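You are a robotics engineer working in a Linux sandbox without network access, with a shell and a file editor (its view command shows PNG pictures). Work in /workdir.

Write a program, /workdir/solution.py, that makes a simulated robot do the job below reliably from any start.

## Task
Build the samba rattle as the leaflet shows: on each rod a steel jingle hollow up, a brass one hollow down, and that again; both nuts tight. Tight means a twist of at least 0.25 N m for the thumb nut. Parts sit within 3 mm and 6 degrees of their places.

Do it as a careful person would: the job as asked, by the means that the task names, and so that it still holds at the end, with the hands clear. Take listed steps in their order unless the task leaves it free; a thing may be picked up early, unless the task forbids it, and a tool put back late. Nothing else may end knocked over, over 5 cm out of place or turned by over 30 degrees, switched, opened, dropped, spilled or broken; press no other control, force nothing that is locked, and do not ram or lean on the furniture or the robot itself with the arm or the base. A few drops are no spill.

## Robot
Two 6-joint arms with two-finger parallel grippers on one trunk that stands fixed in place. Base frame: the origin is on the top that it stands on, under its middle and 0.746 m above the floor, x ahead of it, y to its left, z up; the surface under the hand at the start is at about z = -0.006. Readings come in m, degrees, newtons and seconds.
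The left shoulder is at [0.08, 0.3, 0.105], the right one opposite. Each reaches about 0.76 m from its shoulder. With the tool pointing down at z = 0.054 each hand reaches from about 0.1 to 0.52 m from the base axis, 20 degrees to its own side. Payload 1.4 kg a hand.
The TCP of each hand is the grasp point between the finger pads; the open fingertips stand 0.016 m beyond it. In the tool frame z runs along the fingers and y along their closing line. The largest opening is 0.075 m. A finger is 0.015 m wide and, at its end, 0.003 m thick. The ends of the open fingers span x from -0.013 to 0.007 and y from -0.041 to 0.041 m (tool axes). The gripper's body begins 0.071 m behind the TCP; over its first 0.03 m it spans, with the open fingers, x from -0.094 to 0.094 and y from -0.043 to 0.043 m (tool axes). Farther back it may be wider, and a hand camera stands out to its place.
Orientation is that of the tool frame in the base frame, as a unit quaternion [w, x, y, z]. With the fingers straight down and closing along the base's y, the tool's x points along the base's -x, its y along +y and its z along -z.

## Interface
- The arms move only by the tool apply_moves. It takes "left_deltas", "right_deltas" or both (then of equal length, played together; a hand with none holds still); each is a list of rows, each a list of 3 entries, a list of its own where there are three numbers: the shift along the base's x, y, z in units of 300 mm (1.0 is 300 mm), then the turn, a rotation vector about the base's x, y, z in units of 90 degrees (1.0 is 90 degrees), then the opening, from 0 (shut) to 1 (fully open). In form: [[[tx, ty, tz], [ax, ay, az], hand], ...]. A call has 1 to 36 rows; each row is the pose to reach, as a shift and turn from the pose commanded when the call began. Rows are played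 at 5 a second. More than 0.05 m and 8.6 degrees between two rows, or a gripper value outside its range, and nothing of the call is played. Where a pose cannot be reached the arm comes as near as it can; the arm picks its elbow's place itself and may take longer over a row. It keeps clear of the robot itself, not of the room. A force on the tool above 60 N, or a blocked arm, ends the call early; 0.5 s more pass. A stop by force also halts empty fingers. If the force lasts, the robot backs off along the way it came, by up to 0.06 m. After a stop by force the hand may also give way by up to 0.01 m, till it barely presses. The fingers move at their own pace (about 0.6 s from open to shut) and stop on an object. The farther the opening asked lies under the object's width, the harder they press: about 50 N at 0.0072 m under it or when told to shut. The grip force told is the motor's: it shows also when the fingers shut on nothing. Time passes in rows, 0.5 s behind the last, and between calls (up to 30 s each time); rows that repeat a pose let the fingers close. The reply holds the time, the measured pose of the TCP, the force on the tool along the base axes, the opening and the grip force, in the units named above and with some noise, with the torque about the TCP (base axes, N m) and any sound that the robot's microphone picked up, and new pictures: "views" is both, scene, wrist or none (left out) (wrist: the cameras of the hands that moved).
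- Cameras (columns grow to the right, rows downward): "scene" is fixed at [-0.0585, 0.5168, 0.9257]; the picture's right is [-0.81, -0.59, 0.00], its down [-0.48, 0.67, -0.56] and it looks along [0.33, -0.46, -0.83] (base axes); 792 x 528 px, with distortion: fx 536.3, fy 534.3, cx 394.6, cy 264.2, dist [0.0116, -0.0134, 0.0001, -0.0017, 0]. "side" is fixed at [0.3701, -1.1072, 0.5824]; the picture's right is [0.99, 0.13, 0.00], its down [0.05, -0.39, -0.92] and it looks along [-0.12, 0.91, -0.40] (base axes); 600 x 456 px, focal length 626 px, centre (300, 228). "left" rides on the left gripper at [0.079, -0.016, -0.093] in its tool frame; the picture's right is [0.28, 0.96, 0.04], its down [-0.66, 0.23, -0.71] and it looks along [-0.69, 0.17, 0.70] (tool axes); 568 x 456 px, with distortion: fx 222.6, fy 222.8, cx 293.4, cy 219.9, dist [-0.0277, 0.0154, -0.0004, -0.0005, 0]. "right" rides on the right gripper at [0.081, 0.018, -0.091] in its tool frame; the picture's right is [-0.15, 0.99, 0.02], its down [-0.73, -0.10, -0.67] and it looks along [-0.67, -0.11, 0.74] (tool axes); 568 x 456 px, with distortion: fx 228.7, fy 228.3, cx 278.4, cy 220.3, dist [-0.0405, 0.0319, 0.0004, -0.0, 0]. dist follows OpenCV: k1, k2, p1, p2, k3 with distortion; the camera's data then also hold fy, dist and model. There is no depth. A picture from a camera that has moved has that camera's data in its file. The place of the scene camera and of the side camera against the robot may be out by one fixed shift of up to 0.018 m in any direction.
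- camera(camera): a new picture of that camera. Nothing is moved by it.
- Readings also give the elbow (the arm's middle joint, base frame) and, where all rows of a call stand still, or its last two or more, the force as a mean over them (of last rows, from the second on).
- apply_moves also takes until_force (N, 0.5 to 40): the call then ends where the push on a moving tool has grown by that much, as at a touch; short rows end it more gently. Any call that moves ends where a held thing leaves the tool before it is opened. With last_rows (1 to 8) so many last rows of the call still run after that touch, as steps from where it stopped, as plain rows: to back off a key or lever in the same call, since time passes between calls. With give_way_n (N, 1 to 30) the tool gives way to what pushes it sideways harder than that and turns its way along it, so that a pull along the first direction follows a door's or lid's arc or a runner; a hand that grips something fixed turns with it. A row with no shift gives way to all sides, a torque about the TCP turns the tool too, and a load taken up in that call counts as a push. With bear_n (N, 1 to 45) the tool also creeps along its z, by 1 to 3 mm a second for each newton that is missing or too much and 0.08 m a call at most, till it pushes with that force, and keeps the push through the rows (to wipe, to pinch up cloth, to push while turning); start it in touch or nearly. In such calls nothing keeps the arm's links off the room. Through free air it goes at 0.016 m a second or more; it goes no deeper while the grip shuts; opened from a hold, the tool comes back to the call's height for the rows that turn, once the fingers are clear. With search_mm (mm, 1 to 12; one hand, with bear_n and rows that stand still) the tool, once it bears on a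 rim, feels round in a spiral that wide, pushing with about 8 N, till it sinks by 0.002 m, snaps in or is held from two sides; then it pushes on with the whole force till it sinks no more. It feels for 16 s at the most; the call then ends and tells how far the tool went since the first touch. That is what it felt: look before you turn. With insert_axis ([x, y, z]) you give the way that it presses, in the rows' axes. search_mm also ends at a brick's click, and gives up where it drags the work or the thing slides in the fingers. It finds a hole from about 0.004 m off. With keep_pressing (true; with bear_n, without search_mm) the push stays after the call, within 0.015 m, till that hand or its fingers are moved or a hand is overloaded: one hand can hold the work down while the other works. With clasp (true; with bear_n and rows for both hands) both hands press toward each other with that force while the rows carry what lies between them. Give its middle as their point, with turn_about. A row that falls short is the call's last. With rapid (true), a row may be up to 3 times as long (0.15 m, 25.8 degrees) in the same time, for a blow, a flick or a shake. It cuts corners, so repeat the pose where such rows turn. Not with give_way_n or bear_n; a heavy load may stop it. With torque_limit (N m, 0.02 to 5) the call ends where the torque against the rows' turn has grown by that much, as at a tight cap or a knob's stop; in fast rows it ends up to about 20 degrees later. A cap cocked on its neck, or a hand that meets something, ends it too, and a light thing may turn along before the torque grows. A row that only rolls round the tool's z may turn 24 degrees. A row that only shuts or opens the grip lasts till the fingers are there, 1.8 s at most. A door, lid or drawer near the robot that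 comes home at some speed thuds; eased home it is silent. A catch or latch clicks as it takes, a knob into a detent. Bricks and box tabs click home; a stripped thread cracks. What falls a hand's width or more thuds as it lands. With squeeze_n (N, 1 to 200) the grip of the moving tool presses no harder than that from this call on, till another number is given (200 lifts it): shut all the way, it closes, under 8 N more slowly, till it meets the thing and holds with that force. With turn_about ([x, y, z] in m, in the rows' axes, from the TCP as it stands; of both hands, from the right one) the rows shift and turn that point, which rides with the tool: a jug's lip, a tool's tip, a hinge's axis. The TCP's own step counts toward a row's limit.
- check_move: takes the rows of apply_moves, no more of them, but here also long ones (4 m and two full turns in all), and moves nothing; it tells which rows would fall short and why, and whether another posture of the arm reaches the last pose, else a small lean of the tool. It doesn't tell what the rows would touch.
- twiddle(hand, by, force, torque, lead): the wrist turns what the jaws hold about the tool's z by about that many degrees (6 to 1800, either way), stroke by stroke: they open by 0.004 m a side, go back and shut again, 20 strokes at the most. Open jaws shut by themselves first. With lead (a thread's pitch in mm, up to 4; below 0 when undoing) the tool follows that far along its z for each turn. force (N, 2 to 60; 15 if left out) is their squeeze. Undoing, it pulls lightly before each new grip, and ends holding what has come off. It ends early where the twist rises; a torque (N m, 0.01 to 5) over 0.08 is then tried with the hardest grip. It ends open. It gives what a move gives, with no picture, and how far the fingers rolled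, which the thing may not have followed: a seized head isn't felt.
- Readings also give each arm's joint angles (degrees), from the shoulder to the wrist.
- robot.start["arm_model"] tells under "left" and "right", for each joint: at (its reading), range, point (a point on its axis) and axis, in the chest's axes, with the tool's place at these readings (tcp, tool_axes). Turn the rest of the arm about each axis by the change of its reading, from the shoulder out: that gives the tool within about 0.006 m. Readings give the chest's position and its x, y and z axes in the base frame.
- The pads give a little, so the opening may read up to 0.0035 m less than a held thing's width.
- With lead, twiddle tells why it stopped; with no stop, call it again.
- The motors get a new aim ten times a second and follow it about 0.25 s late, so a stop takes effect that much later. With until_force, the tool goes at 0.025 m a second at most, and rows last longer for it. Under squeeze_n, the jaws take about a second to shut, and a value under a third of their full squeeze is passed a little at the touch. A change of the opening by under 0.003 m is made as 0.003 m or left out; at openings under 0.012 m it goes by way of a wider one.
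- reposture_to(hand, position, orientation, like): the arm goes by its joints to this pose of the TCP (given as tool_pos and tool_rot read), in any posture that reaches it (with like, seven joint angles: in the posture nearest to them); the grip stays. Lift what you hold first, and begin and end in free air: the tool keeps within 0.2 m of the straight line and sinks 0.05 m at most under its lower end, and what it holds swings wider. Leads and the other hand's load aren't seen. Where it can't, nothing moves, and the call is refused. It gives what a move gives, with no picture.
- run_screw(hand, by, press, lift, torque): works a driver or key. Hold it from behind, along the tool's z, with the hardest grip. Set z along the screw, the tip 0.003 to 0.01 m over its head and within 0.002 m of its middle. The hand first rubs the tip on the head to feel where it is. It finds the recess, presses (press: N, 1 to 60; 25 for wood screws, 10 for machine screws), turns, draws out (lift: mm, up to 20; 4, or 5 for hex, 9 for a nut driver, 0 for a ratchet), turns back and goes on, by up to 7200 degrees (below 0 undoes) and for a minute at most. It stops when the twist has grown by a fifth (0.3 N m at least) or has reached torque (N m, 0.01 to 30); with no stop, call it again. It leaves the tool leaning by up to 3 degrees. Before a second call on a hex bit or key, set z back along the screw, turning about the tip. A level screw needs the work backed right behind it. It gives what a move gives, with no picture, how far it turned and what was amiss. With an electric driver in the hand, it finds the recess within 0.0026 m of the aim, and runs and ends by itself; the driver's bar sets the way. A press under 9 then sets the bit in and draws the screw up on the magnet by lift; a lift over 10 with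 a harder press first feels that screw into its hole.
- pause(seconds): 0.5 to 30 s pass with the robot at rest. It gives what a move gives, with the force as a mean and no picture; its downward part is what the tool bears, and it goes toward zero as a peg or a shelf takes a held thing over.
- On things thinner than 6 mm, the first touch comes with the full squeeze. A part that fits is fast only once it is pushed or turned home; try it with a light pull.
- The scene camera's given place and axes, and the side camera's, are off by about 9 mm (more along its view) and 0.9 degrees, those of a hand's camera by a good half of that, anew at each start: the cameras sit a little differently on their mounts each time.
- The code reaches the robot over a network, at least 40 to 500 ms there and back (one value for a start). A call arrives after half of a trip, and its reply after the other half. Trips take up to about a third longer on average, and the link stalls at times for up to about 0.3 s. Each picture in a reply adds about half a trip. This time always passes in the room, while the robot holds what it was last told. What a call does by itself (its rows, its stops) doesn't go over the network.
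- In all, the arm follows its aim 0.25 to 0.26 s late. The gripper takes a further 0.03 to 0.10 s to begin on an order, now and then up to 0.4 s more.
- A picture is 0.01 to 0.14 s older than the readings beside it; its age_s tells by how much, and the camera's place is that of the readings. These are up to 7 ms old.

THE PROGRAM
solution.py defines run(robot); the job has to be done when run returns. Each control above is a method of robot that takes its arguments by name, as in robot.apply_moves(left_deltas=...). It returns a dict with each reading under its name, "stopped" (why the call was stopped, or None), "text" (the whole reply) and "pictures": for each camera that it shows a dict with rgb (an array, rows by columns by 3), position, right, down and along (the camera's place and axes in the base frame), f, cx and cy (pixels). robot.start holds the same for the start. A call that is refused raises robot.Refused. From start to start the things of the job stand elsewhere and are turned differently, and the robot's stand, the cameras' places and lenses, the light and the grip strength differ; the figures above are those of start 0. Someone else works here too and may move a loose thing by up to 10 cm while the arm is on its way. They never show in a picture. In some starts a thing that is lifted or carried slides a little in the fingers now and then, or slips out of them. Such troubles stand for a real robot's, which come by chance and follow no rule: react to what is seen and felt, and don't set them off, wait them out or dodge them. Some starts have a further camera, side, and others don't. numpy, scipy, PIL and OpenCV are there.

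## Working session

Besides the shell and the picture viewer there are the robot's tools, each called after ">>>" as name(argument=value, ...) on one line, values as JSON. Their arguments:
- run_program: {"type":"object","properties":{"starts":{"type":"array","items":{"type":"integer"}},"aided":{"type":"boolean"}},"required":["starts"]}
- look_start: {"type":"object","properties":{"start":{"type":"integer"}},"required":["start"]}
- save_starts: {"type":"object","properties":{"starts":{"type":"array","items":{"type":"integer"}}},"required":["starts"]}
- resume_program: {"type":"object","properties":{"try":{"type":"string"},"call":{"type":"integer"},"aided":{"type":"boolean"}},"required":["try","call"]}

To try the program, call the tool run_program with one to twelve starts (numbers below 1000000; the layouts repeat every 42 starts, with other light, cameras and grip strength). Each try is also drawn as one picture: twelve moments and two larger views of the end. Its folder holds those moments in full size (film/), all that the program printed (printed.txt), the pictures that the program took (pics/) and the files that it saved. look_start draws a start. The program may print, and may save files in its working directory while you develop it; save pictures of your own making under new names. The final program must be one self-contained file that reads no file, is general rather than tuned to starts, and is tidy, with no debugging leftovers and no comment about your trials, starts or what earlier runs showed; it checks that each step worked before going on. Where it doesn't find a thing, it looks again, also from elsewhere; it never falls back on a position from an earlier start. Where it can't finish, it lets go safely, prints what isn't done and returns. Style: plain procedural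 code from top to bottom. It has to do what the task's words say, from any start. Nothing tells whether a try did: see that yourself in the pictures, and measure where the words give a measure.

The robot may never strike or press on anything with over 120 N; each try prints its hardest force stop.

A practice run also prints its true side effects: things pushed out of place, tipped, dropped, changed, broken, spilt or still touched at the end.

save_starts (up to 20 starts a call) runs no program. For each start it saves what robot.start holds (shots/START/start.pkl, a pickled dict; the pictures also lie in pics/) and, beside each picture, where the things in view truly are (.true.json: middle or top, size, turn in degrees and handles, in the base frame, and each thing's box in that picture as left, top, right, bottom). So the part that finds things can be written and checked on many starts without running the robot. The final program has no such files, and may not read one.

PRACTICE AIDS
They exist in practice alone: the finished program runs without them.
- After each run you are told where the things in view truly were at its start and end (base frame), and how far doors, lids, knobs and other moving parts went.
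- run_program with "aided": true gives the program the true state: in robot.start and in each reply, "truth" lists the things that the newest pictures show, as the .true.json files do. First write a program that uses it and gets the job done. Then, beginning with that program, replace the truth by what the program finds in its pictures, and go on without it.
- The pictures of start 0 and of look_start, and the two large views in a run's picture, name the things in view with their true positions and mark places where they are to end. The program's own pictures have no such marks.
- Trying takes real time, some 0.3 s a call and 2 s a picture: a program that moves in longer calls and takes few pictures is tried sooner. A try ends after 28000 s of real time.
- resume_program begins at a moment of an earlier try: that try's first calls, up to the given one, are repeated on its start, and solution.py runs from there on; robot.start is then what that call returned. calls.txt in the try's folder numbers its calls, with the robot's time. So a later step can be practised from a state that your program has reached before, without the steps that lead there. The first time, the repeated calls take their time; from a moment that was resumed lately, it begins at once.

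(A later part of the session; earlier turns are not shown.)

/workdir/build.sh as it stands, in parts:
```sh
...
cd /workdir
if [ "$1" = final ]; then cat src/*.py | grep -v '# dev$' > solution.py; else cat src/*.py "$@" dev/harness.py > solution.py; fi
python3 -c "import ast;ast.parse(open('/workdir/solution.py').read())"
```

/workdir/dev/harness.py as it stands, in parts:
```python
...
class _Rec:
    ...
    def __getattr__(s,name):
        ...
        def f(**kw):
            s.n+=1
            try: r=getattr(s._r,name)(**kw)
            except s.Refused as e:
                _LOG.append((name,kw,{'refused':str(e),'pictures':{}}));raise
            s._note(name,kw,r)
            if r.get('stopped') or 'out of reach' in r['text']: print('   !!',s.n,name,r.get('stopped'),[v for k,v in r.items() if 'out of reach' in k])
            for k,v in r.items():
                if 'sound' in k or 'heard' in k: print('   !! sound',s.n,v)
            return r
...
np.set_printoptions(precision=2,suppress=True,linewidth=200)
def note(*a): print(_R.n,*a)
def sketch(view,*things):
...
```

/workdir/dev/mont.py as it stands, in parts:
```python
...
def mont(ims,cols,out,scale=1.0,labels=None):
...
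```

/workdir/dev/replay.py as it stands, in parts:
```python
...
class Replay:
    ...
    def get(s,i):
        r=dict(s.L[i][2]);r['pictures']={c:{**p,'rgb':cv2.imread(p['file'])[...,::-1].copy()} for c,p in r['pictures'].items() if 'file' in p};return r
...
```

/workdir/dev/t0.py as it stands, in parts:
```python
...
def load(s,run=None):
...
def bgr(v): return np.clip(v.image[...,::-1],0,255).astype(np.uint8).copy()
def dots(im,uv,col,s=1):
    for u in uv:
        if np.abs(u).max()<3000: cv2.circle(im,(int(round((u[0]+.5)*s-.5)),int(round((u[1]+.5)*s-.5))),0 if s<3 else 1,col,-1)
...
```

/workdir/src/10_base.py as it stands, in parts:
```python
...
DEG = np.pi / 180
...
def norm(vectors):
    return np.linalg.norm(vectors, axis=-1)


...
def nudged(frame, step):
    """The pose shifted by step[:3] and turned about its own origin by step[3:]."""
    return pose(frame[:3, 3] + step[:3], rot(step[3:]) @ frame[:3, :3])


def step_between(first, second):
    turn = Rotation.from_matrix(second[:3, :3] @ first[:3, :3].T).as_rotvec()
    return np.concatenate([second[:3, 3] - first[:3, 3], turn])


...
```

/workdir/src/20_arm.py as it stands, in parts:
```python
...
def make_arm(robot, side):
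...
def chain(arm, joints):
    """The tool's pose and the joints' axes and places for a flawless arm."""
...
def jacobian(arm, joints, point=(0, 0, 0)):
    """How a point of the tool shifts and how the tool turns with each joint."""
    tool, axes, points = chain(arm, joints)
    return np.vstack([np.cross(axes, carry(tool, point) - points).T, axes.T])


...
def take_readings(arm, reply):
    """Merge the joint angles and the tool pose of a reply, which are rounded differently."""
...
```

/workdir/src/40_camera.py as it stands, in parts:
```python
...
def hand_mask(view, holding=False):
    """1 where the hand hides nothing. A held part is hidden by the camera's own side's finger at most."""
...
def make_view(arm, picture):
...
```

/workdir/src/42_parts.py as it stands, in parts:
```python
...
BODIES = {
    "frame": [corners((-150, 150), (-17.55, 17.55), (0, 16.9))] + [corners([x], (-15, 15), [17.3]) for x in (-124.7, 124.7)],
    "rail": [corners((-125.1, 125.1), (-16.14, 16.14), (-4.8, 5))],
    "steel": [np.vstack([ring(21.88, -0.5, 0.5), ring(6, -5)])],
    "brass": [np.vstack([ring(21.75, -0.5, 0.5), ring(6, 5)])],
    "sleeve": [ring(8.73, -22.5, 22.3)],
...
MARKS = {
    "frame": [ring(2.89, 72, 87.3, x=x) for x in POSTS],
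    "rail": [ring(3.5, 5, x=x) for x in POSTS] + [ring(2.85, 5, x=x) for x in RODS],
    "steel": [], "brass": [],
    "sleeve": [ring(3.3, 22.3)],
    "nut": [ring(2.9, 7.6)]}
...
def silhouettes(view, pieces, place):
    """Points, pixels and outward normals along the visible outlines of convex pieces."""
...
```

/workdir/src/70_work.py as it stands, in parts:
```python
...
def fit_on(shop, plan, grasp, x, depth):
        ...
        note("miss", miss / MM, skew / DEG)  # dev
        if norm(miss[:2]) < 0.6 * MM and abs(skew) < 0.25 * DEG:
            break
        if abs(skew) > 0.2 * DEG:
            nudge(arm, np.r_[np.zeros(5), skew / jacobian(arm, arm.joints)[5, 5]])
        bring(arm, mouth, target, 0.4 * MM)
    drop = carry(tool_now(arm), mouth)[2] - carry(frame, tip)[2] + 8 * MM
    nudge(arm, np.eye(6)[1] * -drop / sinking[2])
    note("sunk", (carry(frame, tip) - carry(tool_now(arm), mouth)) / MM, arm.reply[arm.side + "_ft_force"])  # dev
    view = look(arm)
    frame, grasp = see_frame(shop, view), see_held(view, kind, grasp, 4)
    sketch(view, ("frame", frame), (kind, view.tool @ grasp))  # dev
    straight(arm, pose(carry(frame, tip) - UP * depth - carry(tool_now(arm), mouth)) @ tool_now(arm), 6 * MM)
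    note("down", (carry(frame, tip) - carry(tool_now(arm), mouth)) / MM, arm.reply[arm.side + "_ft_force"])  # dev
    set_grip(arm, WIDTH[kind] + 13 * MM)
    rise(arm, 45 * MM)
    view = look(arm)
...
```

>>> run_program(starts=[0,1,3], aided=true)

```text
start 0: the program ran to its end; ended at 699 s after 442 calls; force stops 0; side effects: none; picture: runs/008_start0/film.png
truly, at the start (base frame, m): rattle frame middle [0.332, 0.11, 0.038], turned -91.0 degrees; steel jingle middle [0.188, 0.419, 0.016], turned -68.0 degrees; steel jingle middle [0.261, 0.449, 0.016], turned -86.0 degrees; steel jingle middle [0.334, 0.479, 0.016], turned 107.0 degrees; steel jingle middle [0.22, 0.344, 0.016], turned 96.0 degrees; steel jingle middle [0.292, 0.376, 0.016], turned 116.0 degrees; steel jingle middle [0.364, 0.405, 0.016], turned 106.0 degrees; brass jingle middle [0.232, -0.216, 0.015], turned -103.0 degrees; brass jingle middle [0.307, -0.236, 0.015], turned 92.0 degrees; brass jingle middle [0.383, -0.256, 0.015], turned -109.0 degrees; brass jingle middle [0.211, -0.293, 0.015], turned -91.0 degrees; brass jingle middle [0.287, -0.314, 0.015], turned 72.0 degrees; brass jingle middle [0.362, -0.333, 0.015], turned -83.0 degrees; top rail middle [0.182, 0.142, 0.013], turned -89.0 degrees; spacer sleeve middle [0.359, -0.102, 0.016], turned 150.0 degrees; spacer sleeve middle [0.179, -0.051, 0.016], turned -43.0 degrees
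truly, at the end (base frame, m): rattle frame middle [0.321, 0.084, 0.038], turned -93.0 degrees; steel jingle middle [0.363, 0.008, -0.004], turned -55.0 degrees; steel jingle middle [0.261, 0.449, 0.016], turned -86.0 degrees; steel jingle middle [0.333, 0.479, 0.016], turned 107.0 degrees; steel jingle middle [0.22, 0.345, 0.016], turned 96.0 degrees; steel jingle middle [0.291, 0.376, 0.016], turned 116.0 degrees; steel jingle middle [0.364, 0.405, 0.016], turned 106.0 degrees; brass jingle middle [0.321, 0.084, 0.014], turned -90.0 degrees; brass jingle middle [0.309, -0.237, 0.015], turned 92.0 degrees; brass jingle middle [0.384, -0.257, 0.015], turned -110.0 degrees; brass jingle middle [0.319, 0.029, 0.014], turned -92.0 degrees; brass jingle middle [0.288, -0.314, 0.015], turned 71.0 degrees; brass jingle middle [0.363, -0.335, 0.015], turned -83.0 degrees; top rail middle [0.321, 0.085, 0.062], turned -94.0 degrees; spacer sleeve middle [0.316, -0.021, 0.034], turned 177.0 degrees; spacer sleeve middle [0.327, 0.191, 0.034], turned 5.0 degrees
 0.2   0.    0.  ] [-0.03 -0.01  0.23  0.03  0.05  0.01]
376 nudge [-0.   -0.45  0.   -0.    0.    0.  ] [ 0.01 -0.    0.    0.01  0.09 -0.09]
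377 nudge [-0.   -0.45  0.   -0.   -0.    0.  ] [-0.03  0.   -0.01 -0.01  0.01  0.01]
378 nudge [ 0.   -0.45  0.   -0.   -0.    0.  ] [0. 0. 0. 0. 0. 0.]
379 nudge [ 0.   -0.45  0.   -0.   -0.    0.  ] [0. 0. 0. 0. 0. 0.]
380 nudge [ 0.   -0.45  0.   -0.   -0.    0.  ] [0. 0. 0. 0. 0. 0.]
381 gripped 31.6 49.7 [-1.7   0.    4.41]
385 frame [-0.73  2.99 -0.06 -0.    0.    0.03] 0.29
385 held [ 0.07 -0.17  0.65 -0.23  0.01 -0.37] 4.2 0.84
387 frame [ 0.81 -0.33  0.04  0.    0.02 -0.13] 0.18
387 held [-0.64 -0.04  0.31  0.37  0.01 -0.05] 0.5 0.83
387 miss [1.18 1.55 2.05] -0.3279649469805466
390 nudge [-0.   -0.42  0.   -0.35 -0.    0.  ] [ 0.23  0.05  0.18 -0.58  0.27  0.09]
391 nudge [-0.   -0.57  0.    0.   -0.19  0.  ] [-0.03 -0.23  1.   -0.43 -0.1   0.01]
394 nudge [-0.   -0.51  0.   -0.46 -0.3   0.  ] [-0.05 -0.25  0.5  -0.95 -0.34  0.02]
395 nudge [-0.   -0.61  0.    0.1  -0.    0.  ] [-0.02 -0.51  1.09 -0.23  0.09 -0.02]
397 frame [-1.49  0.07 -0.    0.   -0.   -0.21] 0.2
397 held [-0.02  0.01  0.02  0.13  0.1   0.05] 0.3 0.82
397 miss [-1.29  1.25  2.51] 0.34796412952665706
403 nudge [ 0.   -0.2   0.   -0.51 -0.16  0.  ] [ 0.01 -0.26  1.19 -1.46 -0.15  0.02]
407 frame [ 0.3  -0.01  0.   -0.    0.    0.03] 0.2
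407 held [-3.28 -0.13  0.89  0.59  0.11  0.33] 1.6 0.81
407 miss [ 0.66 -0.87  1.39] 1.236674284872314
410 nudge [-0.   -0.45  0.   -0.26  0.    0.  ] [ 0.06 -0.27  1.36 -1.2   0.09  0.02]
412 nudge [-0.   -0.26  0.   -0.38 -0.14  0.  ] [ 0.03 -0.02  1.7  -1.46 -0.09 -0.02]
414 nudge [-0.   -0.4   0.   -0.29 -0.14  0.  ] [ 0.14 -0.29  1.94 -1.46 -0.08  0.06]
416 nudge [-0.   -0.26  0.   -0.37 -0.26  0.  ] [-0.12 -0.59  2.36 -1.81 -0.26 -0.03]
417 frame [-0.31 -0.48 -0.05 -0.    0.01 -0.11] 0.16
417 held [ 3.22  0.13 -0.89 -0.32 -0.29 -0.15] 2.5 0.78
417 miss [0.58 4.41 7.56] 0.18577897896778892
419 nudge [-0.   -0.38  0.   -0.31 -0.59  0.  ] [-0.08 -0.5   2.03 -1.46 -0.29  0.01]
426 frame [ 0.02 -0.64 -0.02  0.    0.01 -0.22] 0.15
426 held [-0.02  0.    0.1   0.14 -0.03 -0.02] 3.6 0.74
426 miss [-0.3   2.43 11.45] 0.3492218343341645
436 sunk [ 0.31  5.03 17.17] [2.5, 3.1, 0.5]
437 frame [-0.53 -1.18 -0.25 -0.01 -0.   -0.39] 0.14
437 held [ 1.44 -1.21  1.96 -0.09 -2.13  1.43] 2.1 0.74
438 down [-0.53  1.92 22.95] [-2.7, -4.3, -1.5]
442 frame [ 1.01  0.39 -0.03  0.01  0.06 -0.09] 0.29
checkpoint 442
cpu 40

start 1: the program ran to its end; ended at 437 s after 301 calls; force stops 0; side effects: none; picture: runs/008_start1/film.png
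truly, at the start (base frame, m): rattle frame middle [0.335, 0.052, 0.043], turned -80.0 degrees; steel jingle middle [0.272, 0.379, 0.021], turned 99.0 degrees; steel jingle middle [0.339, 0.419, 0.021], turned 122.0 degrees; steel jingle middle [0.406, 0.459, 0.021], turned 111.0 degrees; steel jingle middle [0.312, 0.31, 0.021], turned -66.0 degrees; steel jingle middle [0.381, 0.35, 0.021], turned -70.0 degrees; steel jingle middle [0.447, 0.391, 0.021], turned -56.0 degrees; brass jingle middle [0.233, -0.228, 0.02], turned -73.0 degrees; brass jingle middle [0.31, -0.212, 0.02], turned -101.0 degrees; brass jingle middle [0.386, -0.194, 0.02], turned 91.0 degrees; brass jingle middle [0.251, -0.306, 0.02], turned 120.0 degrees; brass jingle middle [0.327, -0.289, 0.02], turned -82.0 degrees; brass jingle middle [0.404, -0.273, 0.02], turned -91.0 degrees; top rail middle [0.231, 0.057, 0.018], turned 98.0 degrees; spacer sleeve middle [0.229, -0.115, 0.021], turned -116.0 degrees; spacer sleeve middle [0.433, -0.376, 0.021], turned 26.0 degrees
truly, at the end (base frame, m): rattle frame middle [0.335, 0.052, 0.043], turned -80.0 degrees; steel jingle middle [0.345, -0.002, 0.019], turned 11.0 degrees; steel jingle middle [0.338, 0.418, 0.021], turned 122.0 degrees; steel jingle middle [0.405, 0.459, 0.021], turned 110.0 degrees; steel jingle middle [0.335, 0.053, 0.019], turned -125.0 degrees; steel jingle middle [0.38, 0.35, 0.021], turned -70.0 degrees; steel jingle middle [0.446, 0.39, 0.021], turned -56.0 degrees; brass jingle middle [0.345, -0.003, 0.024], turned -37.0 degrees; brass jingle middle [0.31, -0.211, 0.02], turned -101.0 degrees; brass jingle middle [0.386, -0.194, 0.02], turned 91.0 degrees; brass jingle middle [0.336, 0.052, 0.024], turned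 173.0 degrees; brass jingle middle [0.327, -0.289, 0.02], turned -82.0 degrees; brass jingle middle [0.404, -0.273, 0.02], turned -91.0 degrees; top rail middle [0.334, 0.062, 0.093], turned 100.0 degrees; spacer sleeve middle [0.317, 0.157, 0.039], turned -73.0 degrees; spacer sleeve middle [0.354, -0.052, 0.039], turned 66.0 degrees
-1.3, -0.8, 0.4]
257 frame [ 0.05 -0.06 -0.6  -0.06 -0.04 -0.09] 0.3
257 held [ 0.09  0.01 -0.14 -0.1   0.02  0.  ] 3.4 0.69
258 down [-0.22 -0.63 18.14] [2.0, 0.9, 13.6]
262 frame [-1.06  2.17 -0.34 -0.03  0.04  0.38] 0.2
checkpoint 262
262 PLAN rail 0 left (0, np.float64(0.06), np.float64(0.11))
266 part [-0.07 -0.95 -0.55 -0.23 -0.08 -0.23] 0.95
268 part [ 1.28 -4.94 -0.47  0.56  0.16  0.22] 0.88
270 nudge [ 0.   -0.    0.   -0.29 -0.57  0.  ] [-0.11  0.02  0.   -0.22 -0.72 -0.01]
271 gripped 31.2 52.4 [-0.61  0.    7.65]
275 frame [ 2.58  0.27  0.    0.    0.   -0.66] 0.21
275 held [1.98 0.45 0.12 0.17 0.19 0.13] 4.2 0.86
277 frame [-0.32  0.23 -0.14 -0.   -0.    0.13] 0.23
277 held [-2.82  0.06  0.15 -0.39  0.53 -0.17] 1.1 0.83
277 miss [-0.1   3.13 -1.6 ] -0.5189054029189978
280 nudge [-0.   -0.81  0.   -0.23  0.09  0.  ] [ 0.15 -0.59  0.09 -0.44  0.37  0.05]
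281 nudge [ 0.   -0.28  0.    0.09 -0.14  0.  ] [ 0.13 -0.35  0.43 -0.   -0.36 -0.01]
282 nudge [ 0.   -0.24  0.   -0.3   0.09  0.  ] [ 0.09  0.01 -0.03 -0.23  0.29 -0.03]
283 nudge [ 0.   -0.21  0.   -0.    0.    0.  ] [-0.07 -0.01  0.02  0.02 -0.07 -0.02]
284 nudge [ 0.   -0.22  0.   -0.06  0.    0.  ] [ 0.05  0.02 -0.03 -0.03 -0.02  0.01]
285 frame [ 0.15  0.03 -0.17 -0.   -0.01  0.02] 0.23
285 held [-0.63  0.05  0.15  0.04  0.05 -0.04] 1.2 0.86
285 miss [0.15 0.59 1.31] 0.03511032687190438
286 nudge [ 0.   -0.2   0.    0.08  0.16  0.  ] [-0.09 -0.03  0.06 -0.02  0.18 -0.03]
287 nudge [ 0.   -0.22  0.    0.    0.08  0.  ] [-0.09  0.03 -0.03  0.03  0.02  0.03]
288 nudge [-0.   -0.19  0.    0.08  0.    0.  ] [-0.11  0.06 -0.01  0.41 -0.15  0.02]
289 nudge [-0.   -0.23  0.   -0.3   0.08  0.  ] [-0.   -0.03  0.01 -0.64  0.32 -0.  ]
290 nudge [ 0.   -0.23  0.    0.27 -0.11  0.  ] [ 0.07 -0.07  0.1   0.16 -0.29 -0.03]
291 nudge [ 0.   -0.26  0.    0.07  0.    0.  ] [ 0.01  0.04 -0.07  0.09 -0.01  0.01]
292 nudge [ 0.   -0.21  0.    0.    0.    0.  ] [ 0.07 -0.    0.    0.    0.02 -0.02]
293 nudge [-0.   -0.22  0.    0.    0.    0.  ] [-0.01  0.   -0.01 -0.01  0.   -0.  ]
294 frame [-0.26 -0.04 -0.14 -0.   -0.01 -0.  ] 0.23
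294 held [-0.08  0.01  0.02  0.03 -0.01 -0.02] 1.3 0.85
294 miss [-0.21  0.25  1.39] 0.03783031280442879
295 sunk [-0.58  0.57  2.12] [-1.3, 1.9, 2.1]
296 frame [ 0.34  0.06 -0.16 -0.   -0.01  0.05] 0.22
296 held [-0.53  0.02  0.03  0.44 -0.19 -0.01] 1.0 0.86
297 down [-0.65 -0.19  2.91] [1.8, -3.1, 13.3]
301 frame [-0.67 -0.95  0.2  -0.    0.01 -0.08] 0.19
checkpoint 301
cpu 39

start 3: the program ran to its end; ended at 534 s after 438 calls; force stops 0; side effects: none; picture: runs/008_start3/film.png
truly, at the start (base frame, m): rattle frame middle [0.312, -0.047, 0.039], turned -86.0 degrees; steel jingle middle [0.21, 0.329, 0.017], turned -85.0 degrees; steel jingle middle [0.288, 0.338, 0.017], turned 77.0 degrees; steel jingle middle [0.364, 0.345, 0.017], turned 102.0 degrees; steel jingle middle [0.218, 0.25, 0.017], turned 87.0 degrees; steel jingle middle [0.295, 0.257, 0.017], turned -76.0 degrees; steel jingle middle [0.374, 0.266, 0.017], turned 83.0 degrees; brass jingle middle [0.335, -0.326, 0.015], turned -66.0 degrees; brass jingle middle [0.413, -0.326, 0.015], turned -76.0 degrees; brass jingle middle [0.492, -0.327, 0.015], turned -81.0 degrees; brass jingle middle [0.336, -0.407, 0.015], turned -100.0 degrees; brass jingle middle [0.414, -0.406, 0.015], turned -88.0 degrees; brass jingle middle [0.491, -0.405, 0.015], turned 99.0 degrees; top rail middle [0.176, -0.044, 0.013], turned 99.0 degrees; spacer sleeve middle [0.084, 0.131, 0.017], turned -88.0 degrees; spacer sleeve middle [0.571, -0.268, 0.017], turned 9.0 degrees
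truly, at the end (base frame, m): rattle frame middle [0.314, -0.042, 0.039], turned -87.0 degrees; steel jingle middle [0.21, 0.329, 0.017], turned -85.0 degrees; steel jingle middle [0.288, 0.338, 0.017], turned 77.0 degrees; steel jingle middle [0.364, 0.345, 0.017], turned 102.0 degrees; steel jingle middle [0.218, 0.25, 0.017], turned 87.0 degrees; steel jingle middle [0.374, 0.266, 0.017], turned 83.0 degrees; brass jingle middle [0.316, -0.099, 0.015], turned 2.0 degrees; brass jingle middle [0.413, -0.326, 0.015], turned -76.0 degrees; brass jingle middle [0.492, -0.327, 0.015], turned -81.0 degrees; brass jingle middle [0.313, -0.043, 0.015], turned -19.0 degrees; brass jingle middle [0.414, -0.406, 0.015], turned -88.0 degrees; brass jingle middle [0.49, -0.405, 0.015], turned 99.0 degrees; top rail middle [0.31, -0.042, 0.076], turned 90.0 degrees; spacer sleeve middle [0.096, 0.148, 0.017], turned -91.0 degrees; spacer sleeve middle [0.309, 0.064, 0.035], turned 74.0 degrees; thumb nut middle [0.148, -0.209, 0.002], turned -169.0 degrees
.  ] [ 0.01  0.03 -0.02  0.04 -0.   -0.  ]
400 nudge [ 0.   -0.35  0.   -0.06  0.19  0.  ] [0. 0. 0. 0. 0. 0.]
401 nudge [ 0.   -0.35  0.   -0.06  0.19  0.  ] [0. 0. 0. 0. 0. 0.]
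402 frame [-0.54 -0.3   0.09  0.   -0.01 -0.43] 0.07
402 held [-0.89  0.07  0.31 -0.47  0.1   0.02] 3.4 0.86
402 miss [0.02 0.64 2.64] -0.3033968312961561
406 nudge [ 0.   -0.61  0.   -0.06  0.    0.  ] [-0.08 -0.14 -0.09 -0.21 -0.17 -0.04]
407 nudge [ 0.   -0.42  0.    0.19  0.22  0.  ] [-0.01 -0.44  0.59 -0.1   0.07 -0.05]
408 nudge [-0.   -0.35  0.   -0.22  0.22  0.  ] [-0.   -0.08  0.17 -0.44  0.08  0.1 ]
409 nudge [-0.   -0.36  0.    0.06  0.19  0.  ] [-0.05 -0.19  0.4  -0.03 -0.09 -0.02]
410 nudge [-0.   -0.42  0.   -0.25  0.18  0.  ] [ 0.04 -0.42  0.75 -1.01 -0.   -0.03]
411 nudge [ 0.   -0.46  0.    0.08  0.19  0.  ] [ 0.   -0.35  0.6  -0.16 -0.01  0.  ]
412 frame [-0.49 -0.15 -0.01  0.   -0.   -0.6 ] 0.02
412 held [-4.52  0.16  1.08 -0.95  0.48  0.01] 4.5 0.82
412 miss [0.42 3.64 3.55] -0.6958236542629556
417 nudge [-0.   -0.53  0.    0.29  0.7   0.  ] [ 0.18 -0.38  0.24 -0.05  0.29  0.01]
418 nudge [ 0.   -0.29  0.    0.09  0.51  0.  ] [ 0.02 -0.09  0.14 -0.07  0.14  0.01]
419 nudge [ 0.   -0.29  0.    0.    0.38  0.  ] [-0.   -0.24  0.35 -0.33 -0.02  0.  ]
420 nudge [-0.   -0.27  0.    0.    0.38  0.  ] [-0.04  0.   -0.   -0.   -0.01 -0.01]
421 nudge [-0.   -0.27  0.    0.06  0.38  0.  ] [-0.08 -0.24  0.62 -0.42  0.02 -0.  ]
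422 frame [-0.17 -0.23  0.13  0.   -0.   -0.85] 0.06
422 held [-0.08  0.02  0.11 -0.93 -0.11  0.16] 5.7 0.91
422 miss [0.96 0.17 3.16] -0.632240966872007
424 nudge [-0.   -0.46  0.   -0.    0.27  0.  ] [-0.01 -0.12  0.49 -0.41  0.09 -0.03]
425 nudge [ 0.   -0.67  0.   -0.    0.26  0.  ] [ 0.02 -0.42  0.28 -0.2   0.01  0.01]
426 nudge [ 0.   -0.41  0.   -0.09  0.27  0.  ] [-0.03 -0.12  0.18 -0.2  -0.02 -0.01]
427 nudge [ 0.   -0.39  0.   -0.    0.27  0.  ] [-0.05 -0.18  0.3  -0.22  0.02  0.01]
428 nudge [ 0.   -0.4   0.   -0.1   0.27  0.  ] [-0.05 -0.03  0.03 -0.06 -0.01 -0.01]
429 nudge [ 0.   -0.38  0.   -0.07  0.22  0.  ] [0. 0. 0. 0. 0. 0.]
430 nudge [ 0.   -0.38  0.   -0.07  0.22  0.  ] [0. 0. 0. 0. 0. 0.]
431 nudge [ 0.   -0.38  0.   -0.07  0.22  0.  ] [0. 0. 0. 0. 0. 0.]
432 sunk [ 1.17 -0.32  8.12] [-0.4, 1.6, -0.1]
433 frame [-1.87 -0.02 -0.03 -0.   -0.    0.31] 0.01
433 held [-0.09  0.04  0.16 -0.68 -0.08  0.12] 6.2 0.92
434 down [-2.02  1.98 13.92] [2.3, -1.9, 6.0]
438 frame [ 3.81  2.01  0.   -0.    0.    0.01] 0.03
checkpoint 438
cpu 39
```

```bash
cd /workdir && python3 - <<'E'
p='dev/harness.py';s=open(p).read()
s=s.replace("def note(*a): print(_R.n,*a)","def note(*a): print(_R.n,*a,file=open('notes.txt','a'))")
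s=s.replace("print('   !!',s.n,name","note('!!',name").replace("print('   !! sound',s.n,v)","note('!! sound',v)")
open(p,'w').write(s)
E
cat > dev/sk.py <<'E'
# sk.py run cols scale [x0,y0,x1,y1] calls... (a-b for ranges; suffix r = raw)
exec(open('/workdir/dev/t0.py').read())
def getview(R,i,shop):
    side,cam,tool,op,q,things=R.L[i][2]['sketch'];arm=shop.arms[side=='right'];arm.opening=op;arm.joints=q;arm.play=0
    v=make_view(arm,R.get(i)['pictures'][side]);v.camera,v.tool=cam,tool;return v,things
def getshop(R): return pickle.load(open(sorted(glob.glob(R.dir+'/shop*.pkl'),key=lambda f:(len(f),f))[0],'rb'))
def draw(v,things,sc,crop=None,gamma=0.75):
    im=cv2.resize((255*(bgr(v)/255)**gamma).astype(np.uint8),None,fx=sc,fy=sc,interpolation=cv2.INTER_CUBIC if sc>1 else cv2.INTER_AREA)
    m=v.mask;v.mask=hand_mask(v,True)
    for k,p in things: dots(im,silhouettes(v,BODIES[k]+MARKS[k],p)[1],(255,0,255) if k=='frame' else (0,0,255),sc)
    v.mask=m
    if crop: c=[int(x*sc) for x in crop];im=im[c[1]:c[3],c[0]:c[2]]
    return im
if __name__=='__main__':
    R=Replay(sys.argv[1]);cols=int(sys.argv[2]);sc=float(sys.argv[3]);A=sys.argv[4:];crop=None;shop=getshop(R)
    if ',' in A[0]: crop=list(map(int,A.pop(0).split(',')))
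    I=[]
    for a in A: a=list(map(int,a.split('-')));I+=[i for i in range(a[0],min(a[-1]+1,len(R.L))) if R.L[i][2]['pictures']]
    ims=[draw(*getview(R,i,shop),sc,crop) if 'sketch' in R.L[i][2] else cv2.resize(list(R.get(i)['pictures'].values())[0]['rgb'][...,::-1],None,fx=sc,fy=sc) for i in I]
    mont(ims,cols,'/tmp/a.png',1,I)
E
grep -v nudge runs/008_start0/printed.txt | grep -v find | head -52; python3 dev/sk.py 008_start0 5 0.7 0,0,568,340 58-150
```

```text
checkpoint 55
55 PLAN steel -56 left (0, np.float64(0.0), np.float64(0.07))
59 part [-0.24  0.63 -0.45  0.02 -0.35 -0.34] 0.85
61 part [ 0.03 -0.4  -0.17  0.89  0.06  0.25] 0.32
64 gripped 41.099999999999994 39.4 [-0.32  0.    6.29]
68 frame [-0.75  0.52 -0.51  0.02 -0.02  0.1 ] 0.52
68 held [ 1.65 -0.17 -4.33 -0.16 -2.7  -0.02] 3.1 0.31
70 frame [-0.28 -0.78  0.56 -0.01 -0.   -0.23] 0.66
70 held [ 0.17 -0.27  0.33 -0.23  0.8  -0.01] 1.8 0.29
70 miss [ 1.41 -2.3   3.29] -0.0
79 frame [ 0.15 -0.58  0.79 -0.   -0.01  0.15] 0.64
79 held [ 0.33 -0.   -0.62 -0.34 -0.12 -0.02] 2.3 0.34
79 miss [ 1.02 -1.31  0.79] -0.0
88 frame [ 0.15 -0.3   0.64 -0.   -0.    0.  ] 0.64
88 held [ 0.1   0.01 -0.1  -0.18  0.2  -0.01] 2.3 0.34
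88 miss [ 1.07 -1.59  0.51] -0.0
97 frame [ 0.12 -0.76  0.74 -0.   -0.01  0.06] 0.61
97 held [ 0.04 -0.02 -0.01 -0.1   0.23 -0.01] 2.2 0.3
97 miss [ 1.14 -1.79  1.4 ] -0.0
106 frame [-0.17 -1.31  0.58  0.01 -0.03  0.03] 0.61
106 held [-0.11  0.06  0.17 -0.1   0.04  0.  ] 2.3 0.32
106 miss [ 1.14 -2.56  1.47] -0.0
115 sunk [-0.74  0.22 -4.38] [-1.8, 1.6, 5.5]
116 frame [-0.01  1.06 -0.3   0.03 -0.04  0.23] 0.58
116 held [-0.21  0.09  0.23 -0.34 -0.59  0.01] 2.3 0.32
117 down [-1.23  1.68  0.79] [0.5, -2.3, 16.4]
121 frame [ 0.03 -0.08 -0.66  0.03 -0.08 -0.4 ] 0.54
121 PLAN steel 0 left (0, np.float64(0.0), np.float64(0.02))
124 part [-0.99  1.   -0.12  0.84 -0.35  0.09] 0.93
   !! 126 apply_moves None ["row 4 (row 4: the arm would meet the robot's body; short by 0.011 m and 0.0 degrees)"]
127 part [ 0.02  0.15 -0.25  0.17  0.11 -0.1 ] 0.75
   !! 128 apply_moves None ["row 1 (row 1: the arm would meet the robot's body; short by 0.005 m and 1.0 degrees)"]
   !! 129 apply_moves None ["row 1 (row 1: the arm would meet the robot's body; short by 0.004 m and 1.0 degrees)"]
   !! 130 apply_moves None ["row 1 (row 1: the arm would meet the robot's body; short by 0.005 m and 1.0 degrees)"]
   !! 131 apply_moves None ["row 1 (row 1: the arm would meet the robot's body; short by 0.005 m and 1.0 degrees)"]
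   !! 132 apply_moves None ["row 1 (row 1: the arm would meet the robot's body; short by 0.004 m and 1.0 degrees)"]
   !! 133 apply_moves None ["row 1 (row 1: the arm would meet the robot's body; short by 0.005 m and 1.0 degrees)"]
   !! 134 apply_moves None ["row 1 (row 1: the arm would meet the robot's body; short by 0.004 m and 1.0 degrees)"]
   !! 135 apply_moves None ["row 1 (row 1: the arm would meet the robot's body; short by 0.005 m and 1.0 degrees)"]
136 gripped 35.0 0.1 [-0.47  0.   17.44]
140 frame [ 0.53  0.74 -0.39 -0.   -0.01 -0.01] 0.64
140 held [-6.25 -0.12 -7.6   0.24 -0.1   0.02] 0.7 0.12
142 frame [ 0.24 -0.18  0.1  -0.06 -0.12  0.05] 0.62
142 held [ 0.03 -0.11 -0.03  0.06  0.58 -0.01] 0.9 0.1
142 miss [ 0.81 -0.36  2.37] -0.0
151 frame [-0.04  0.19  0.06 -0.03 -0.11  0.1 ] 0.63
151 held [-0.16 -0.25  0.02 -0.13  0.75 -0.  ] 1.3 0.06
151 miss [0.25 0.3  2.08] -0.0
152 sunk [ 1.41 -0.04  8.82] [-0.1, 1.1, 0.4]
153 frame [-0.23 -0.22 -0.19 -0.04 -0.07  0.06] 0.62
153 held [ 1.65 -0.29  1.76 -0.07  0.42 -0.  ] 3.7 0.06
154 down [ 1.13 -0.61 32.78] [1.1, -1.5, 0.7]
```

View /tmp/a.png

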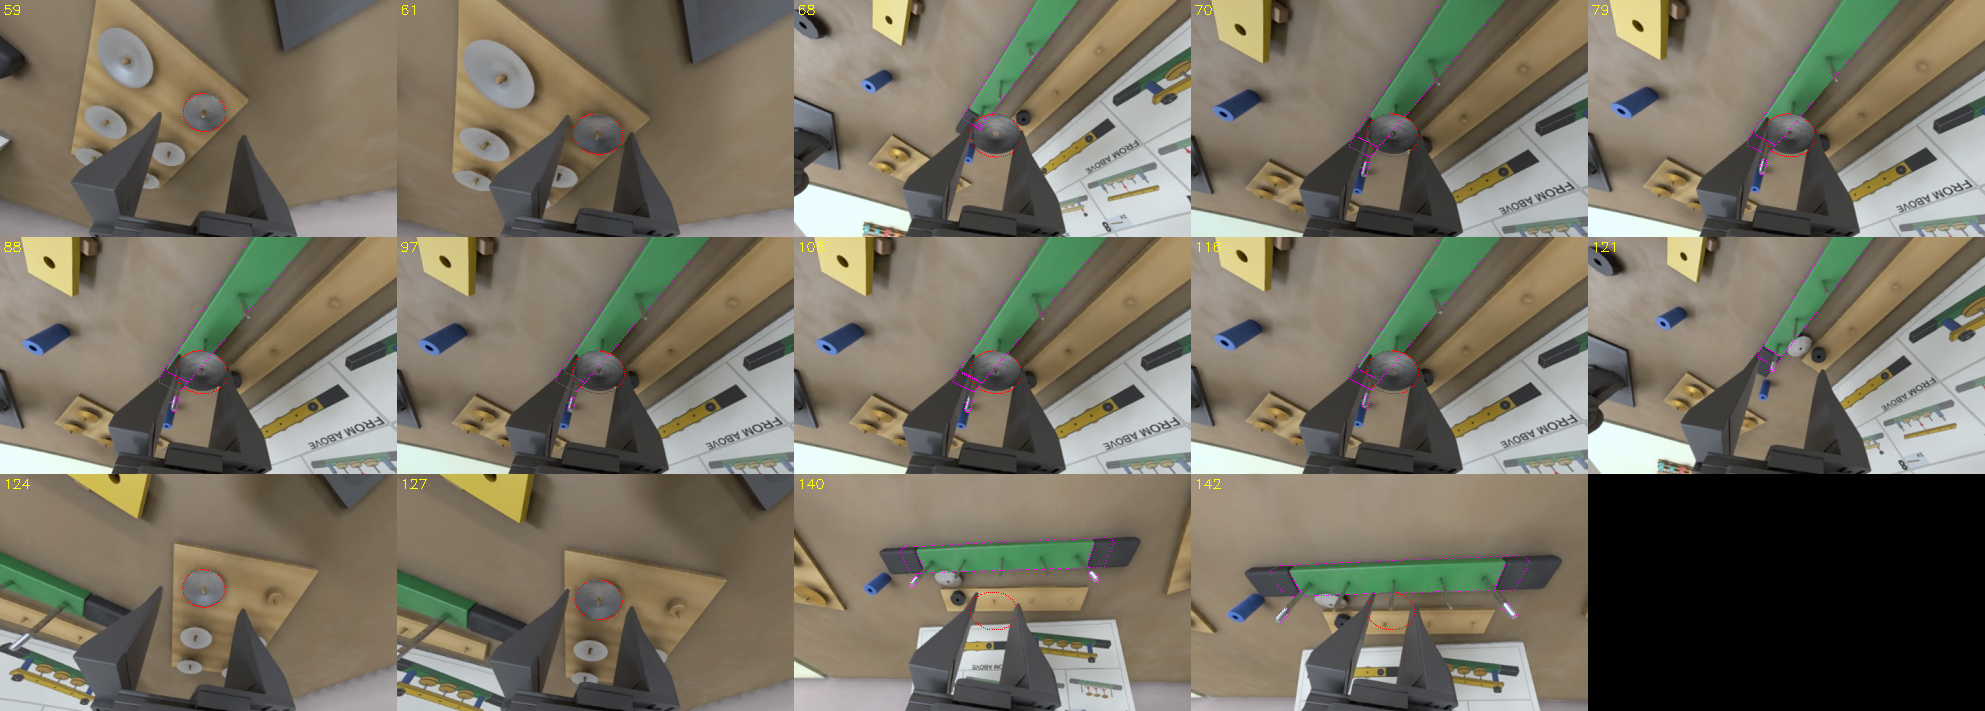

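```bash
cd /workdir && cat > dev/lag.py <<'E'
exec(open('/workdir/dev/t0.py').read())
def ikc(a,T,q):
    for _ in range(8): q=q+np.linalg.lstsq(jacobian(a,q),step_between(chain(a,q)[0],T),rcond=1e-4)[0]
    return q
def lags(run,side):
    R=Replay(run);a=make_arm(R,side);C=chain(a,a.joints)[0];out=[]
    for i,(n,kw,r) in enumerate(R.L):
        if n=='apply_moves' and side+'_deltas' in kw:
            q0=a.joints;take_readings(a,r);row=kw[side+'_deltas'][-1]
            if r['stopped'] or 'out of reach' in r['text']: C=chain(a,a.joints)[0];out.append(None);continue
            C=nudged(C,np.r_[np.array(row[0])*.3,np.array(row[1])*np.pi/2])
            out.append((i,a.joints/DEG,(a.joints-q0)/DEG,(ikc(a,C,a.joints)-a.joints)/DEG,norm((chain(a,a.joints)[0][:3,3]-a.points[0])[:2]),r[side+'_ft_force']))
    return out
if __name__=='__main__':
  for run in sys.argv[1:]:
    for side in('left','right'):
        L=lags(run,side);nres=sum(l is None for l in L)
        if nres: L=L[:L.index(None)]
        d=np.array([l[2] for l in L]);g=np.array([l[3] for l in L])
        up=[np.median(g[d[:,j]>3,j]) for j in range(6)];dn=[np.median(g[d[:,j]<-3,j]) for j in range(6)]
        print(run,side,len(L),nres,'mid',(np.array(up)+dn)/2,'half',(np.array(up)-dn)/2)
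E
python3 dev/lag.py 008_start{0,1,3} 007_start{12,14,21,24,26} 2>/dev/null; python3 - <<'E'
__name__='x'
exec(open('/workdir/dev/lag.py').read())
for l in lags('008_start0','left')[:34]: print(l[0],l[1][1:4].round(0),l[2].round(1),l[3],round(l[4],2))
E
```

```text
008_start0 left 72 9 mid [-0.09 -0.02 -0.12 -0.06 -0.03  0.04] half [0.25 0.64 0.7  0.47 0.48 0.52]
008_start0 right 35 1 mid [-0.04 -0.05 -0.14  0.08  0.04 -0.  ] half [0.31 0.49 0.51 0.4  0.35 0.48]
008_start1 left 107 0 mid [ 0.04 -0.24 -0.16  0.11  0.08  0.02] half [0.3  0.61 0.66 0.6  0.49 0.28]
008_start1 right 117 0 mid [-0.07 -0.01  0.08 -0.16  0.01 -0.06] half [0.17 0.42 0.73 0.55 0.49 0.1 ]
008_start3 left 15 20 mid [-0.01 -0.03 -0.24  0.07  0.03  0.13] half [0.16 0.44 0.59 0.23 0.47 0.36]
008_start3 right 52 11 mid [-0.07  0.11 -0.14 -0.01  0.01 -0.05] half [0.31 0.37 0.54 0.37 0.38 0.44]
007_start12 left 15 0 mid [ 0.03  0.03 -0.04 -0.15 -0.03  0.01] half [0.36 0.52 0.73 0.5  0.47 0.38]
007_start12 right 16 0 mid [ 0.   -0.16  0.13 -0.03 -0.01  0.12] half [0.16 0.46 0.44 0.52 0.38 0.5 ]
007_start14 left 15 0 mid [ 0.05  0.05 -0.09 -0.03  0.03  0.1 ] half [0.34 0.54 0.59 0.51 0.46 0.49]
007_start14 right 16 0 mid [-0.04  0.11 -0.26 -0.06 -0.01  0.09] half [0.19 0.6  0.69 0.27 0.38 0.39]
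007_start21 left 15 0 mid [-0.07 -0.12  0.16  0.   -0.05 -0.06] half [0.4  0.47 0.43 0.33 0.45 0.47]
007_start21 right 16 0 mid [-0.18 -0.01  0.04 -0.33  0.02 -0.11] half [0.15 0.49 0.57 0.5  0.51 0.39]
007_start24 left 15 0 mid [ 0.08 -0.08 -0.15  0.19 -0.04  0.08] half [0.25 0.45 0.64 0.35 0.56 0.54]
007_start24 right 16 0 mid [-0.06  0.01 -0.04 -0.11 -0.06 -0.02] half [0.18 0.48 0.48 0.21 0.36 0.36]
007_start26 left 15 0 mid [-0.01 -0.04  0.16 -0.44  0.02 -0.04] half [0.18 0.54 0.7  0.31 0.53 0.38]
007_start26 right 16 0 mid [ 0.18  0.09 -0.19  0.07  0.04  0.12] half [0.5  0.48 0.46 0.26 0.54 0.6 ]
2 [ 1. 87. 85.] [ -0.3 -24.2  10.3   6.2   0.2  -0.2] [-0.24 -1.11  0.91 -0.    0.17 -0.49] 0.25
4 [-11. 103.  77.] [-19.8 -12.6  16.1  -8.2   0.3  19. ] [-0.39 -0.51  0.8  -0.79 -0.1   0.5 ] 0.22
6 [-10.  99.  84.] [-0.4  1.1 -4.3  7.7 -9.8 89.7] [-0.03  0.42 -0.89  0.52 -0.32  0.82] 0.27
8 [-6. 93. 85.] [ 65.1   4.9  -6.1   0.2  -0.5 -13.3] [-0.09  0.52 -0.79  0.32  0.19 -0.91] 0.28
10 [11. 79. 84.] [ -0.1  16.9 -13.9  -0.8  19.9 -65.4] [ 0.    0.66 -0.84  0.09  0.31 -0.47] 0.3
12 [-12.  99.  79.] [  9.8 -22.9  20.6  -5.2  -9.2 -35. ] [ 0.16 -0.43  0.57 -0.68 -0.53 -0.49] 0.22
14 [-0. 88. 85.] [ 15.1  11.4 -11.1   6.  -10.2 -45. ] [ 0.04  0.2  -0.37  0.32 -0.29 -0.47] 0.26
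16 [-0. 89. 85.] [-14.9  -0.    0.3  -0.1  24.1 -60.2] [-0.08  0.23 -0.62  0.46  0.6  -0.31] 0.32
18 [-0. 89. 85.] [-39.8  -0.    0.1   0.1   0.7  -5.2] [-0.29  0.27 -0.71  0.33 -0.08 -0.11] 0.32
20 [-4. 92. 85.] [-25.1  -3.9   2.8   0.4 -26.6  29.3] [-0.17 -0.81  0.5  -0.11 -0.51  0.61] 0.27
22 [ 4. 81. 82.] [ 33.8   8.5 -10.8  -2.6  10.9  59.7] [ 1.01  0.64 -0.65 -0.49  0.6   0.94] 0.29
24 [ 5. 82. 85.] [-23.3   0.6   0.9   2.3  10.5  75.9] [-0.67  0.01  0.41  0.19  0.09  0.08] 0.29
26 [-24. 110.  85.] [ -0.2 -28.5  28.    0.3  -9.4 -49. ] [-0.48 -0.47  0.44 -0.13 -0.52 -0.96] 0.15
28 [-13. 101.  85.] [-20.   10.7  -8.5  -0.5  -0.1  -1.1] [-0.48  0.78 -1.08  0.41 -0.46  0.13] 0.19
57 [-14. 112.  79.] [-25.   -0.7  10.5  -6.1   1.5  -1.2] [ 0.17 -0.61  0.2   0.19  0.12  0.3 ] 0.18
58 [-12. 129.  60.] [ -0.3   1.8  17.5 -18.9  -0.4   0.4] [ 0.25  0.1   0.65 -0.19 -0.4   0.27] 0.18
60 [ -9. 135.  51.] [-0.   2.6  6.3 -8.7  0.3 -0.7] [-0.31  0.32  0.56 -0.56 -0.2  -0.19] 0.18
62 [ -9. 135.  51.] [-0.1  0.1 -0.  -0.3 -0.   0. ] [ 0.08 -0.07  0.05 -0.26  0.01 -0.01] 0.18
63 [ -9. 135.  51.] [ 0.1  0.   0.   0.3 -0.2  0. ] [-0.09 -0.04 -0.03  0.38 -0.48 -0.03] 0.18
64 [ -9. 135.  51.] [-0.2  0.   0.  -0.1 -0.  -0. ] [ 0.16 -0.   -0.01  0.1   0.03  0.01] 0.18
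65 [-11. 131.  57.] [ 0.3 -2.2 -4.1  6.3  0.   0.2] [ 0.21 -0.53 -0.82  0.64  0.04  0.29] 0.18
66 [-13. 111.  80.] [  0.8  -2.1 -20.7  22.8  -0.    0.8] [-0.18 -0.69 -0.07 -0.04  0.16  0.03] 0.18
67 [29. 62. 85.] [ 90.1  42.2 -48.3   5.5  -2.5 -25. ] [ 0.22  0.58 -0.36  0.08 -0.17 -0.57] 0.37
69 [28. 80. 70.] [  0.4  -0.9  17.1 -15.9   0.4   0.3] [ 0.08  0.39 -0.28  0.15  0.34 -0.24] 0.37
71 [28. 79. 70.] [-0.2  0.1 -0.8  0.7 -0.1 -0. ] [-0.09  1.04 -1.35  0.79 -0.19  0.1 ] 0.37
72 [28. 79. 70.] [ 0.1 -0.1  0.1 -0.5 -0.3  0.1] [-0.06  0.06 -0.14 -0.34 -0.36 -0.06] 0.37
73 [28. 79. 70.] [-0.1 -0.   0.   0.  -0.  -0. ] [ 0.1  -0.76 -0.01 -0.54  0.    0.  ] 0.37
74 [28. 79. 70.] [-0.1  0.   0.   0.1 -0.  -0.1] [ 0.09 -0.77 -0.02 -0.6   0.01  0.07] 0.37
75 [28. 79. 70.] [0. 0. 0. 0. 0. 0.] [ 0.   -0.78 -0.   -0.58  0.   -0.  ] 0.37
76 [28. 79. 70.] [0. 0. 0. 0. 0. 0.] [ 0.   -0.78 -0.   -0.58  0.   -0.  ] 0.37
77 [28. 79. 70.] [0. 0. 0. 0. 0. 0.] [ 0.   -0.78 -0.   -0.58  0.   -0.  ] 0.37
78 [28. 79. 70.] [0. 0. 0. 0. 0. 0.] [ 0.   -0.78 -0.   -0.58  0.   -0.  ] 0.37
80 [28. 79. 70.] [-0.  -0.1  0.1 -0.2  0.   0.1] [ 0.03 -0.65 -0.1  -0.61 -0.02 -0.09] 0.37
81 [28. 79. 70.] [0. 0. 0. 0. 0. 0.] [ 0.   -0.73  0.   -0.75  0.    0.  ] 0.37
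```

```bash
cd /workdir && python3 - <<'E'
__name__='x'
exec(open('/workdir/dev/lag.py').read())
N={int(l.split()[0]) for l in open('runs/008_start1/printed.txt') if ' nudge ' in l}
for l in lags('008_start1','right')[17:60]: print(l[0],'N' if l[0] in N else ' ',l[2].round(2) if l[0] in N else l[2].round(0),l[3])
E
grep -v nudge runs/008_start1/printed.txt | grep -E "miss|PLAN|sunk|down" | head -40
```

```text
104   [ -0.   2.  19. -21.   1.   1.] [-0.15  0.44  0.96 -0.98  0.51  0.26]
106 N [0.02 0.07 0.39 0.62 0.18 0.01] [-0.02 -0.07 -0.39  0.22  0.55 -0.01]
107   [ 0.  1. -1.  0. -0. -0.] [ 0.04  0.43 -0.41  0.3  -0.16 -0.07]
108   [-0.  2.  7. -9. -0.  0.] [-0.02  0.48  0.81 -0.98 -0.28  0.19]
110 N [-0.12 -0.09  0.05  0.06 -0.37 -0.11] [ 0.12  0.09 -0.05 -0.06 -0.36  0.11]
111   [ 0.  0. -0.  0.  0. -0.] [-0.08 -0.03  0.05 -0.07 -0.09  0.02]
112   [-0. -3. -4.  6. -0. -0.] [ 0.05 -0.28 -1.16  0.8   0.03 -0.06]
113   [ -0.  -3. -20.  23.   0.  -0.] [ 0.12 -0.36 -0.71  0.82  0.07 -0.2 ]
114   [ 24.  45. -55.   3.  -2. -14.] [-0.06  0.4  -0.73 -0.53 -0.58 -0.55]
116   [ 0.  6.  4. -3.  0.  0.] [ 0.11  1.33 -0.36 -0.01 -0.42 -0.1 ]
118 N [ 0.03  0.17  0.04 -0.34 -0.5   0.01] [-0.03  1.06 -0.04 -0.24 -0.36 -0.01]
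119 N [0.01 0.16 0.03 0.05 0.09 0.  ] [-0.01  0.88 -0.03  0.52 -0.09 -0.  ]
120 N [-0.04  0.    0.    0.    0.02 -0.02] [ 0.04  0.85 -0.    0.53 -0.02  0.02]
121 N [0. 0. 0. 0. 0. 0.] [ 0.    0.85  0.    0.53  0.   -0.  ]
122 N [0. 0. 0. 0. 0. 0.] [ 0.    0.85  0.    0.53  0.   -0.  ]
123 N [0. 0. 0. 0. 0. 0.] [ 0.    0.85  0.    0.53  0.   -0.  ]
124 N [0. 0. 0. 0. 0. 0.] [ 0.    0.85  0.    0.53  0.   -0.  ]
125 N [0. 0. 0. 0. 0. 0.] [ 0.    0.85  0.    0.53  0.   -0.  ]
127 N [-0.11  0.51 -0.15  0.58  0.28  0.01] [ 0.11  0.4   0.15 -0.07  0.54 -0.01]
128 N [ 0.04 -0.06 -0.16 -0.3  -0.11  0.02] [-0.04 -0.65  0.16 -0.48  0.11 -0.02]
130   [ 0.  2.  0. -0.  0. -0.] [-0.05  0.72 -0.06  0.19 -0.02  0.05]
132   [-0. -0.  5. -5. -0. -0.] [-0.17  0.61  0.93 -0.69  0.07 -0.17]
133   [ 0. -0. -0.  0. -0.  0.] [-0.02  0.01  0.01 -0.07  0.04 -0.01]
134   [ -0.   1. -11.  10.   0.  -0.] [ 0.04  0.35 -1.05  0.67 -0.07 -0.11]
135   [-0. -7. -1. -0. -0. -0.] [ 0.22 -0.72 -1.16  0.84 -0.26  0.16]
137   [-45. -50.  60. -10.   3.  18.] [-0.97 -1.25  1.22 -0.22  0.14 -0.51]
138   [  0.   1.  19. -21.  -0.   0.] [-1.2   0.43  1.12 -0.88 -0.59 -1.34]
140   [-0. -1.  0.  0. -0. -0.] [-1.04 -0.79  1.05  0.25 -0.37 -0.98]
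141   [-0. -0.  0. -0. -0. -1.] [-0.64 -0.73  0.64 -0.36 -0.39 -0.65]
142 N [ 0.18  0.01 -0.08  0.15  0.85  0.  ] [-0.18 -0.01  0.08 -0.15  0.34 -0.  ]
143   [-0.  3.  6. -9. -1.  0.] [-0.46  0.54  0.74 -0.74 -0.52 -0.17]
145 N [ 0.08  0.01 -0.02  0.09  0.13 -0.02] [-0.08 -0.01  0.02  0.49  0.74  0.02]
146 N [ 0.02 -0.01  0.02 -0.04 -0.03 -0.03] [-0.02  0.01 -0.02  0.6   0.89  0.03]
147 N [ 0.09 -0.   -0.03  0.06  0.09  0.03] [-0.09  0.    0.03  0.49  0.76 -0.03]
148 N [0. 0. 0. 0. 0. 0.] [ 0.    0.   -0.    0.55  0.79 -0.  ]
149 N [0. 0. 0. 0. 0. 0.] [ 0.    0.   -0.    0.55  0.79 -0.  ]
150 N [0. 0. 0. 0. 0. 0.] [ 0.    0.   -0.    0.55  0.79 -0.  ]
151 N [0. 0. 0. 0. 0. 0.] [ 0.    0.   -0.    0.55  0.79 -0.  ]
152 N [0. 0. 0. 0. 0. 0.] [ 0.    0.   -0.    0.55  0.79 -0.  ]
153   [-0. -0. -0.  0. -0.  0.] [ 0.    0.01  0.02 -0.    0.1  -0.  ]
154   [ 0. -2. -4.  6.  0. -0.] [-0.24 -0.5  -0.77  0.62  0.04 -0.03]
155   [ -0.  -3. -20.  23.   0.  -0.] [-0.24  0.16 -0.85  0.33  0.17 -0.04]
156   [ 50.  52. -62.   2.  -2.  -3.] [ 0.29  1.33 -2.02 -0.16 -0.12 -0.15]
55 PLAN steel -56 left (6, np.float64(0.0), np.float64(0.02))
69 miss [ 0.41 -0.31 -0.87] -0.0
70 sunk [ 0.44 -0.44  0.87] [-1.7, 1.0, 2.5]
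72 down [-0.51 -0.01 26.36] [0.2, -0.6, 1.2]
76 PLAN steel 0 left (0, np.float64(0.0), np.float64(0.02))
93 miss [ 0.15 -0.02 -0.85] -0.0
94 sunk [ 0.61 -0.64  7.1 ] [-1.5, 1.5, 0.0]
96 down [ 0.42 -1.04 28.95] [0.3, -0.3, 0.9]
100 PLAN brass -56 right (6, np.float64(0.0), np.float64(0.04))
117 miss [-0.54  1.11 -4.57] 0.0
126 miss [ 0.43 -1.06 -2.14] 0.0
129 miss [ 0.07 -0.51  0.47] 0.0
130 sunk [ 0.02 -0.37  7.58] [-1.5, -1.2, 0.4]
132 down [ 0.31 -0.88 28.46] [1.1, 0.2, 1.4]
136 PLAN brass 0 right (12, np.float64(0.0), np.float64(0.04))
159 miss [-2.21 -0.06 -6.33] 0.0
168 miss [1.28 1.43 1.22] 0.0
170 miss [ 0.26 -0.57  1.6 ] 0.0
179 miss [-0.48 -0.14  1.19] 0.0
180 sunk [-0.35  0.22  7.24] [-1.6, -1.5, 0.3]
182 down [-0.07  0.06 29.49] [0.7, 1.9, 1.6]
186 PLAN sleeve 106 left (6, np.float64(0.0), np.float64(0.0))
211 miss [ 2.19 -1.69 -2.41] -0.0
216 miss [ 0.09 -0.27 -0.42] -0.0
217 sunk [ 0.14 -0.41  7.37] [-0.8, -0.7, 0.5]
219 down [ 1.17 -0.86 16.48] [-0.4, 0.7, 17.5]
223 PLAN sleeve -106 right (12, np.float64(0.0), np.float64(0.0))
246 miss [-2.05 -0.37  2.35] 0.0
255 miss [0.46 0.15 1.93] 0.0
256 sunk [-0.12 -0.19  6.87] [-1.3, -0.8, 0.4]
258 down [-0.22 -0.63 18.14] [2.0, 0.9, 13.6]
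262 PLAN rail 0 left (0, np.float64(0.06), np.float64(0.11))
277 miss [-0.1   3.13 -1.6 ] -0.5189054029189978
285 miss [0.15 0.59 1.31] 0.03511032687190438
294 miss [-0.21  0.25  1.39] 0.03783031280442879
295 sunk [-0.58  0.57  2.12] [-1.3, 1.9, 2.1]
297 down [-0.65 -0.19  2.91] [1.8, -3.1, 13.3]
```

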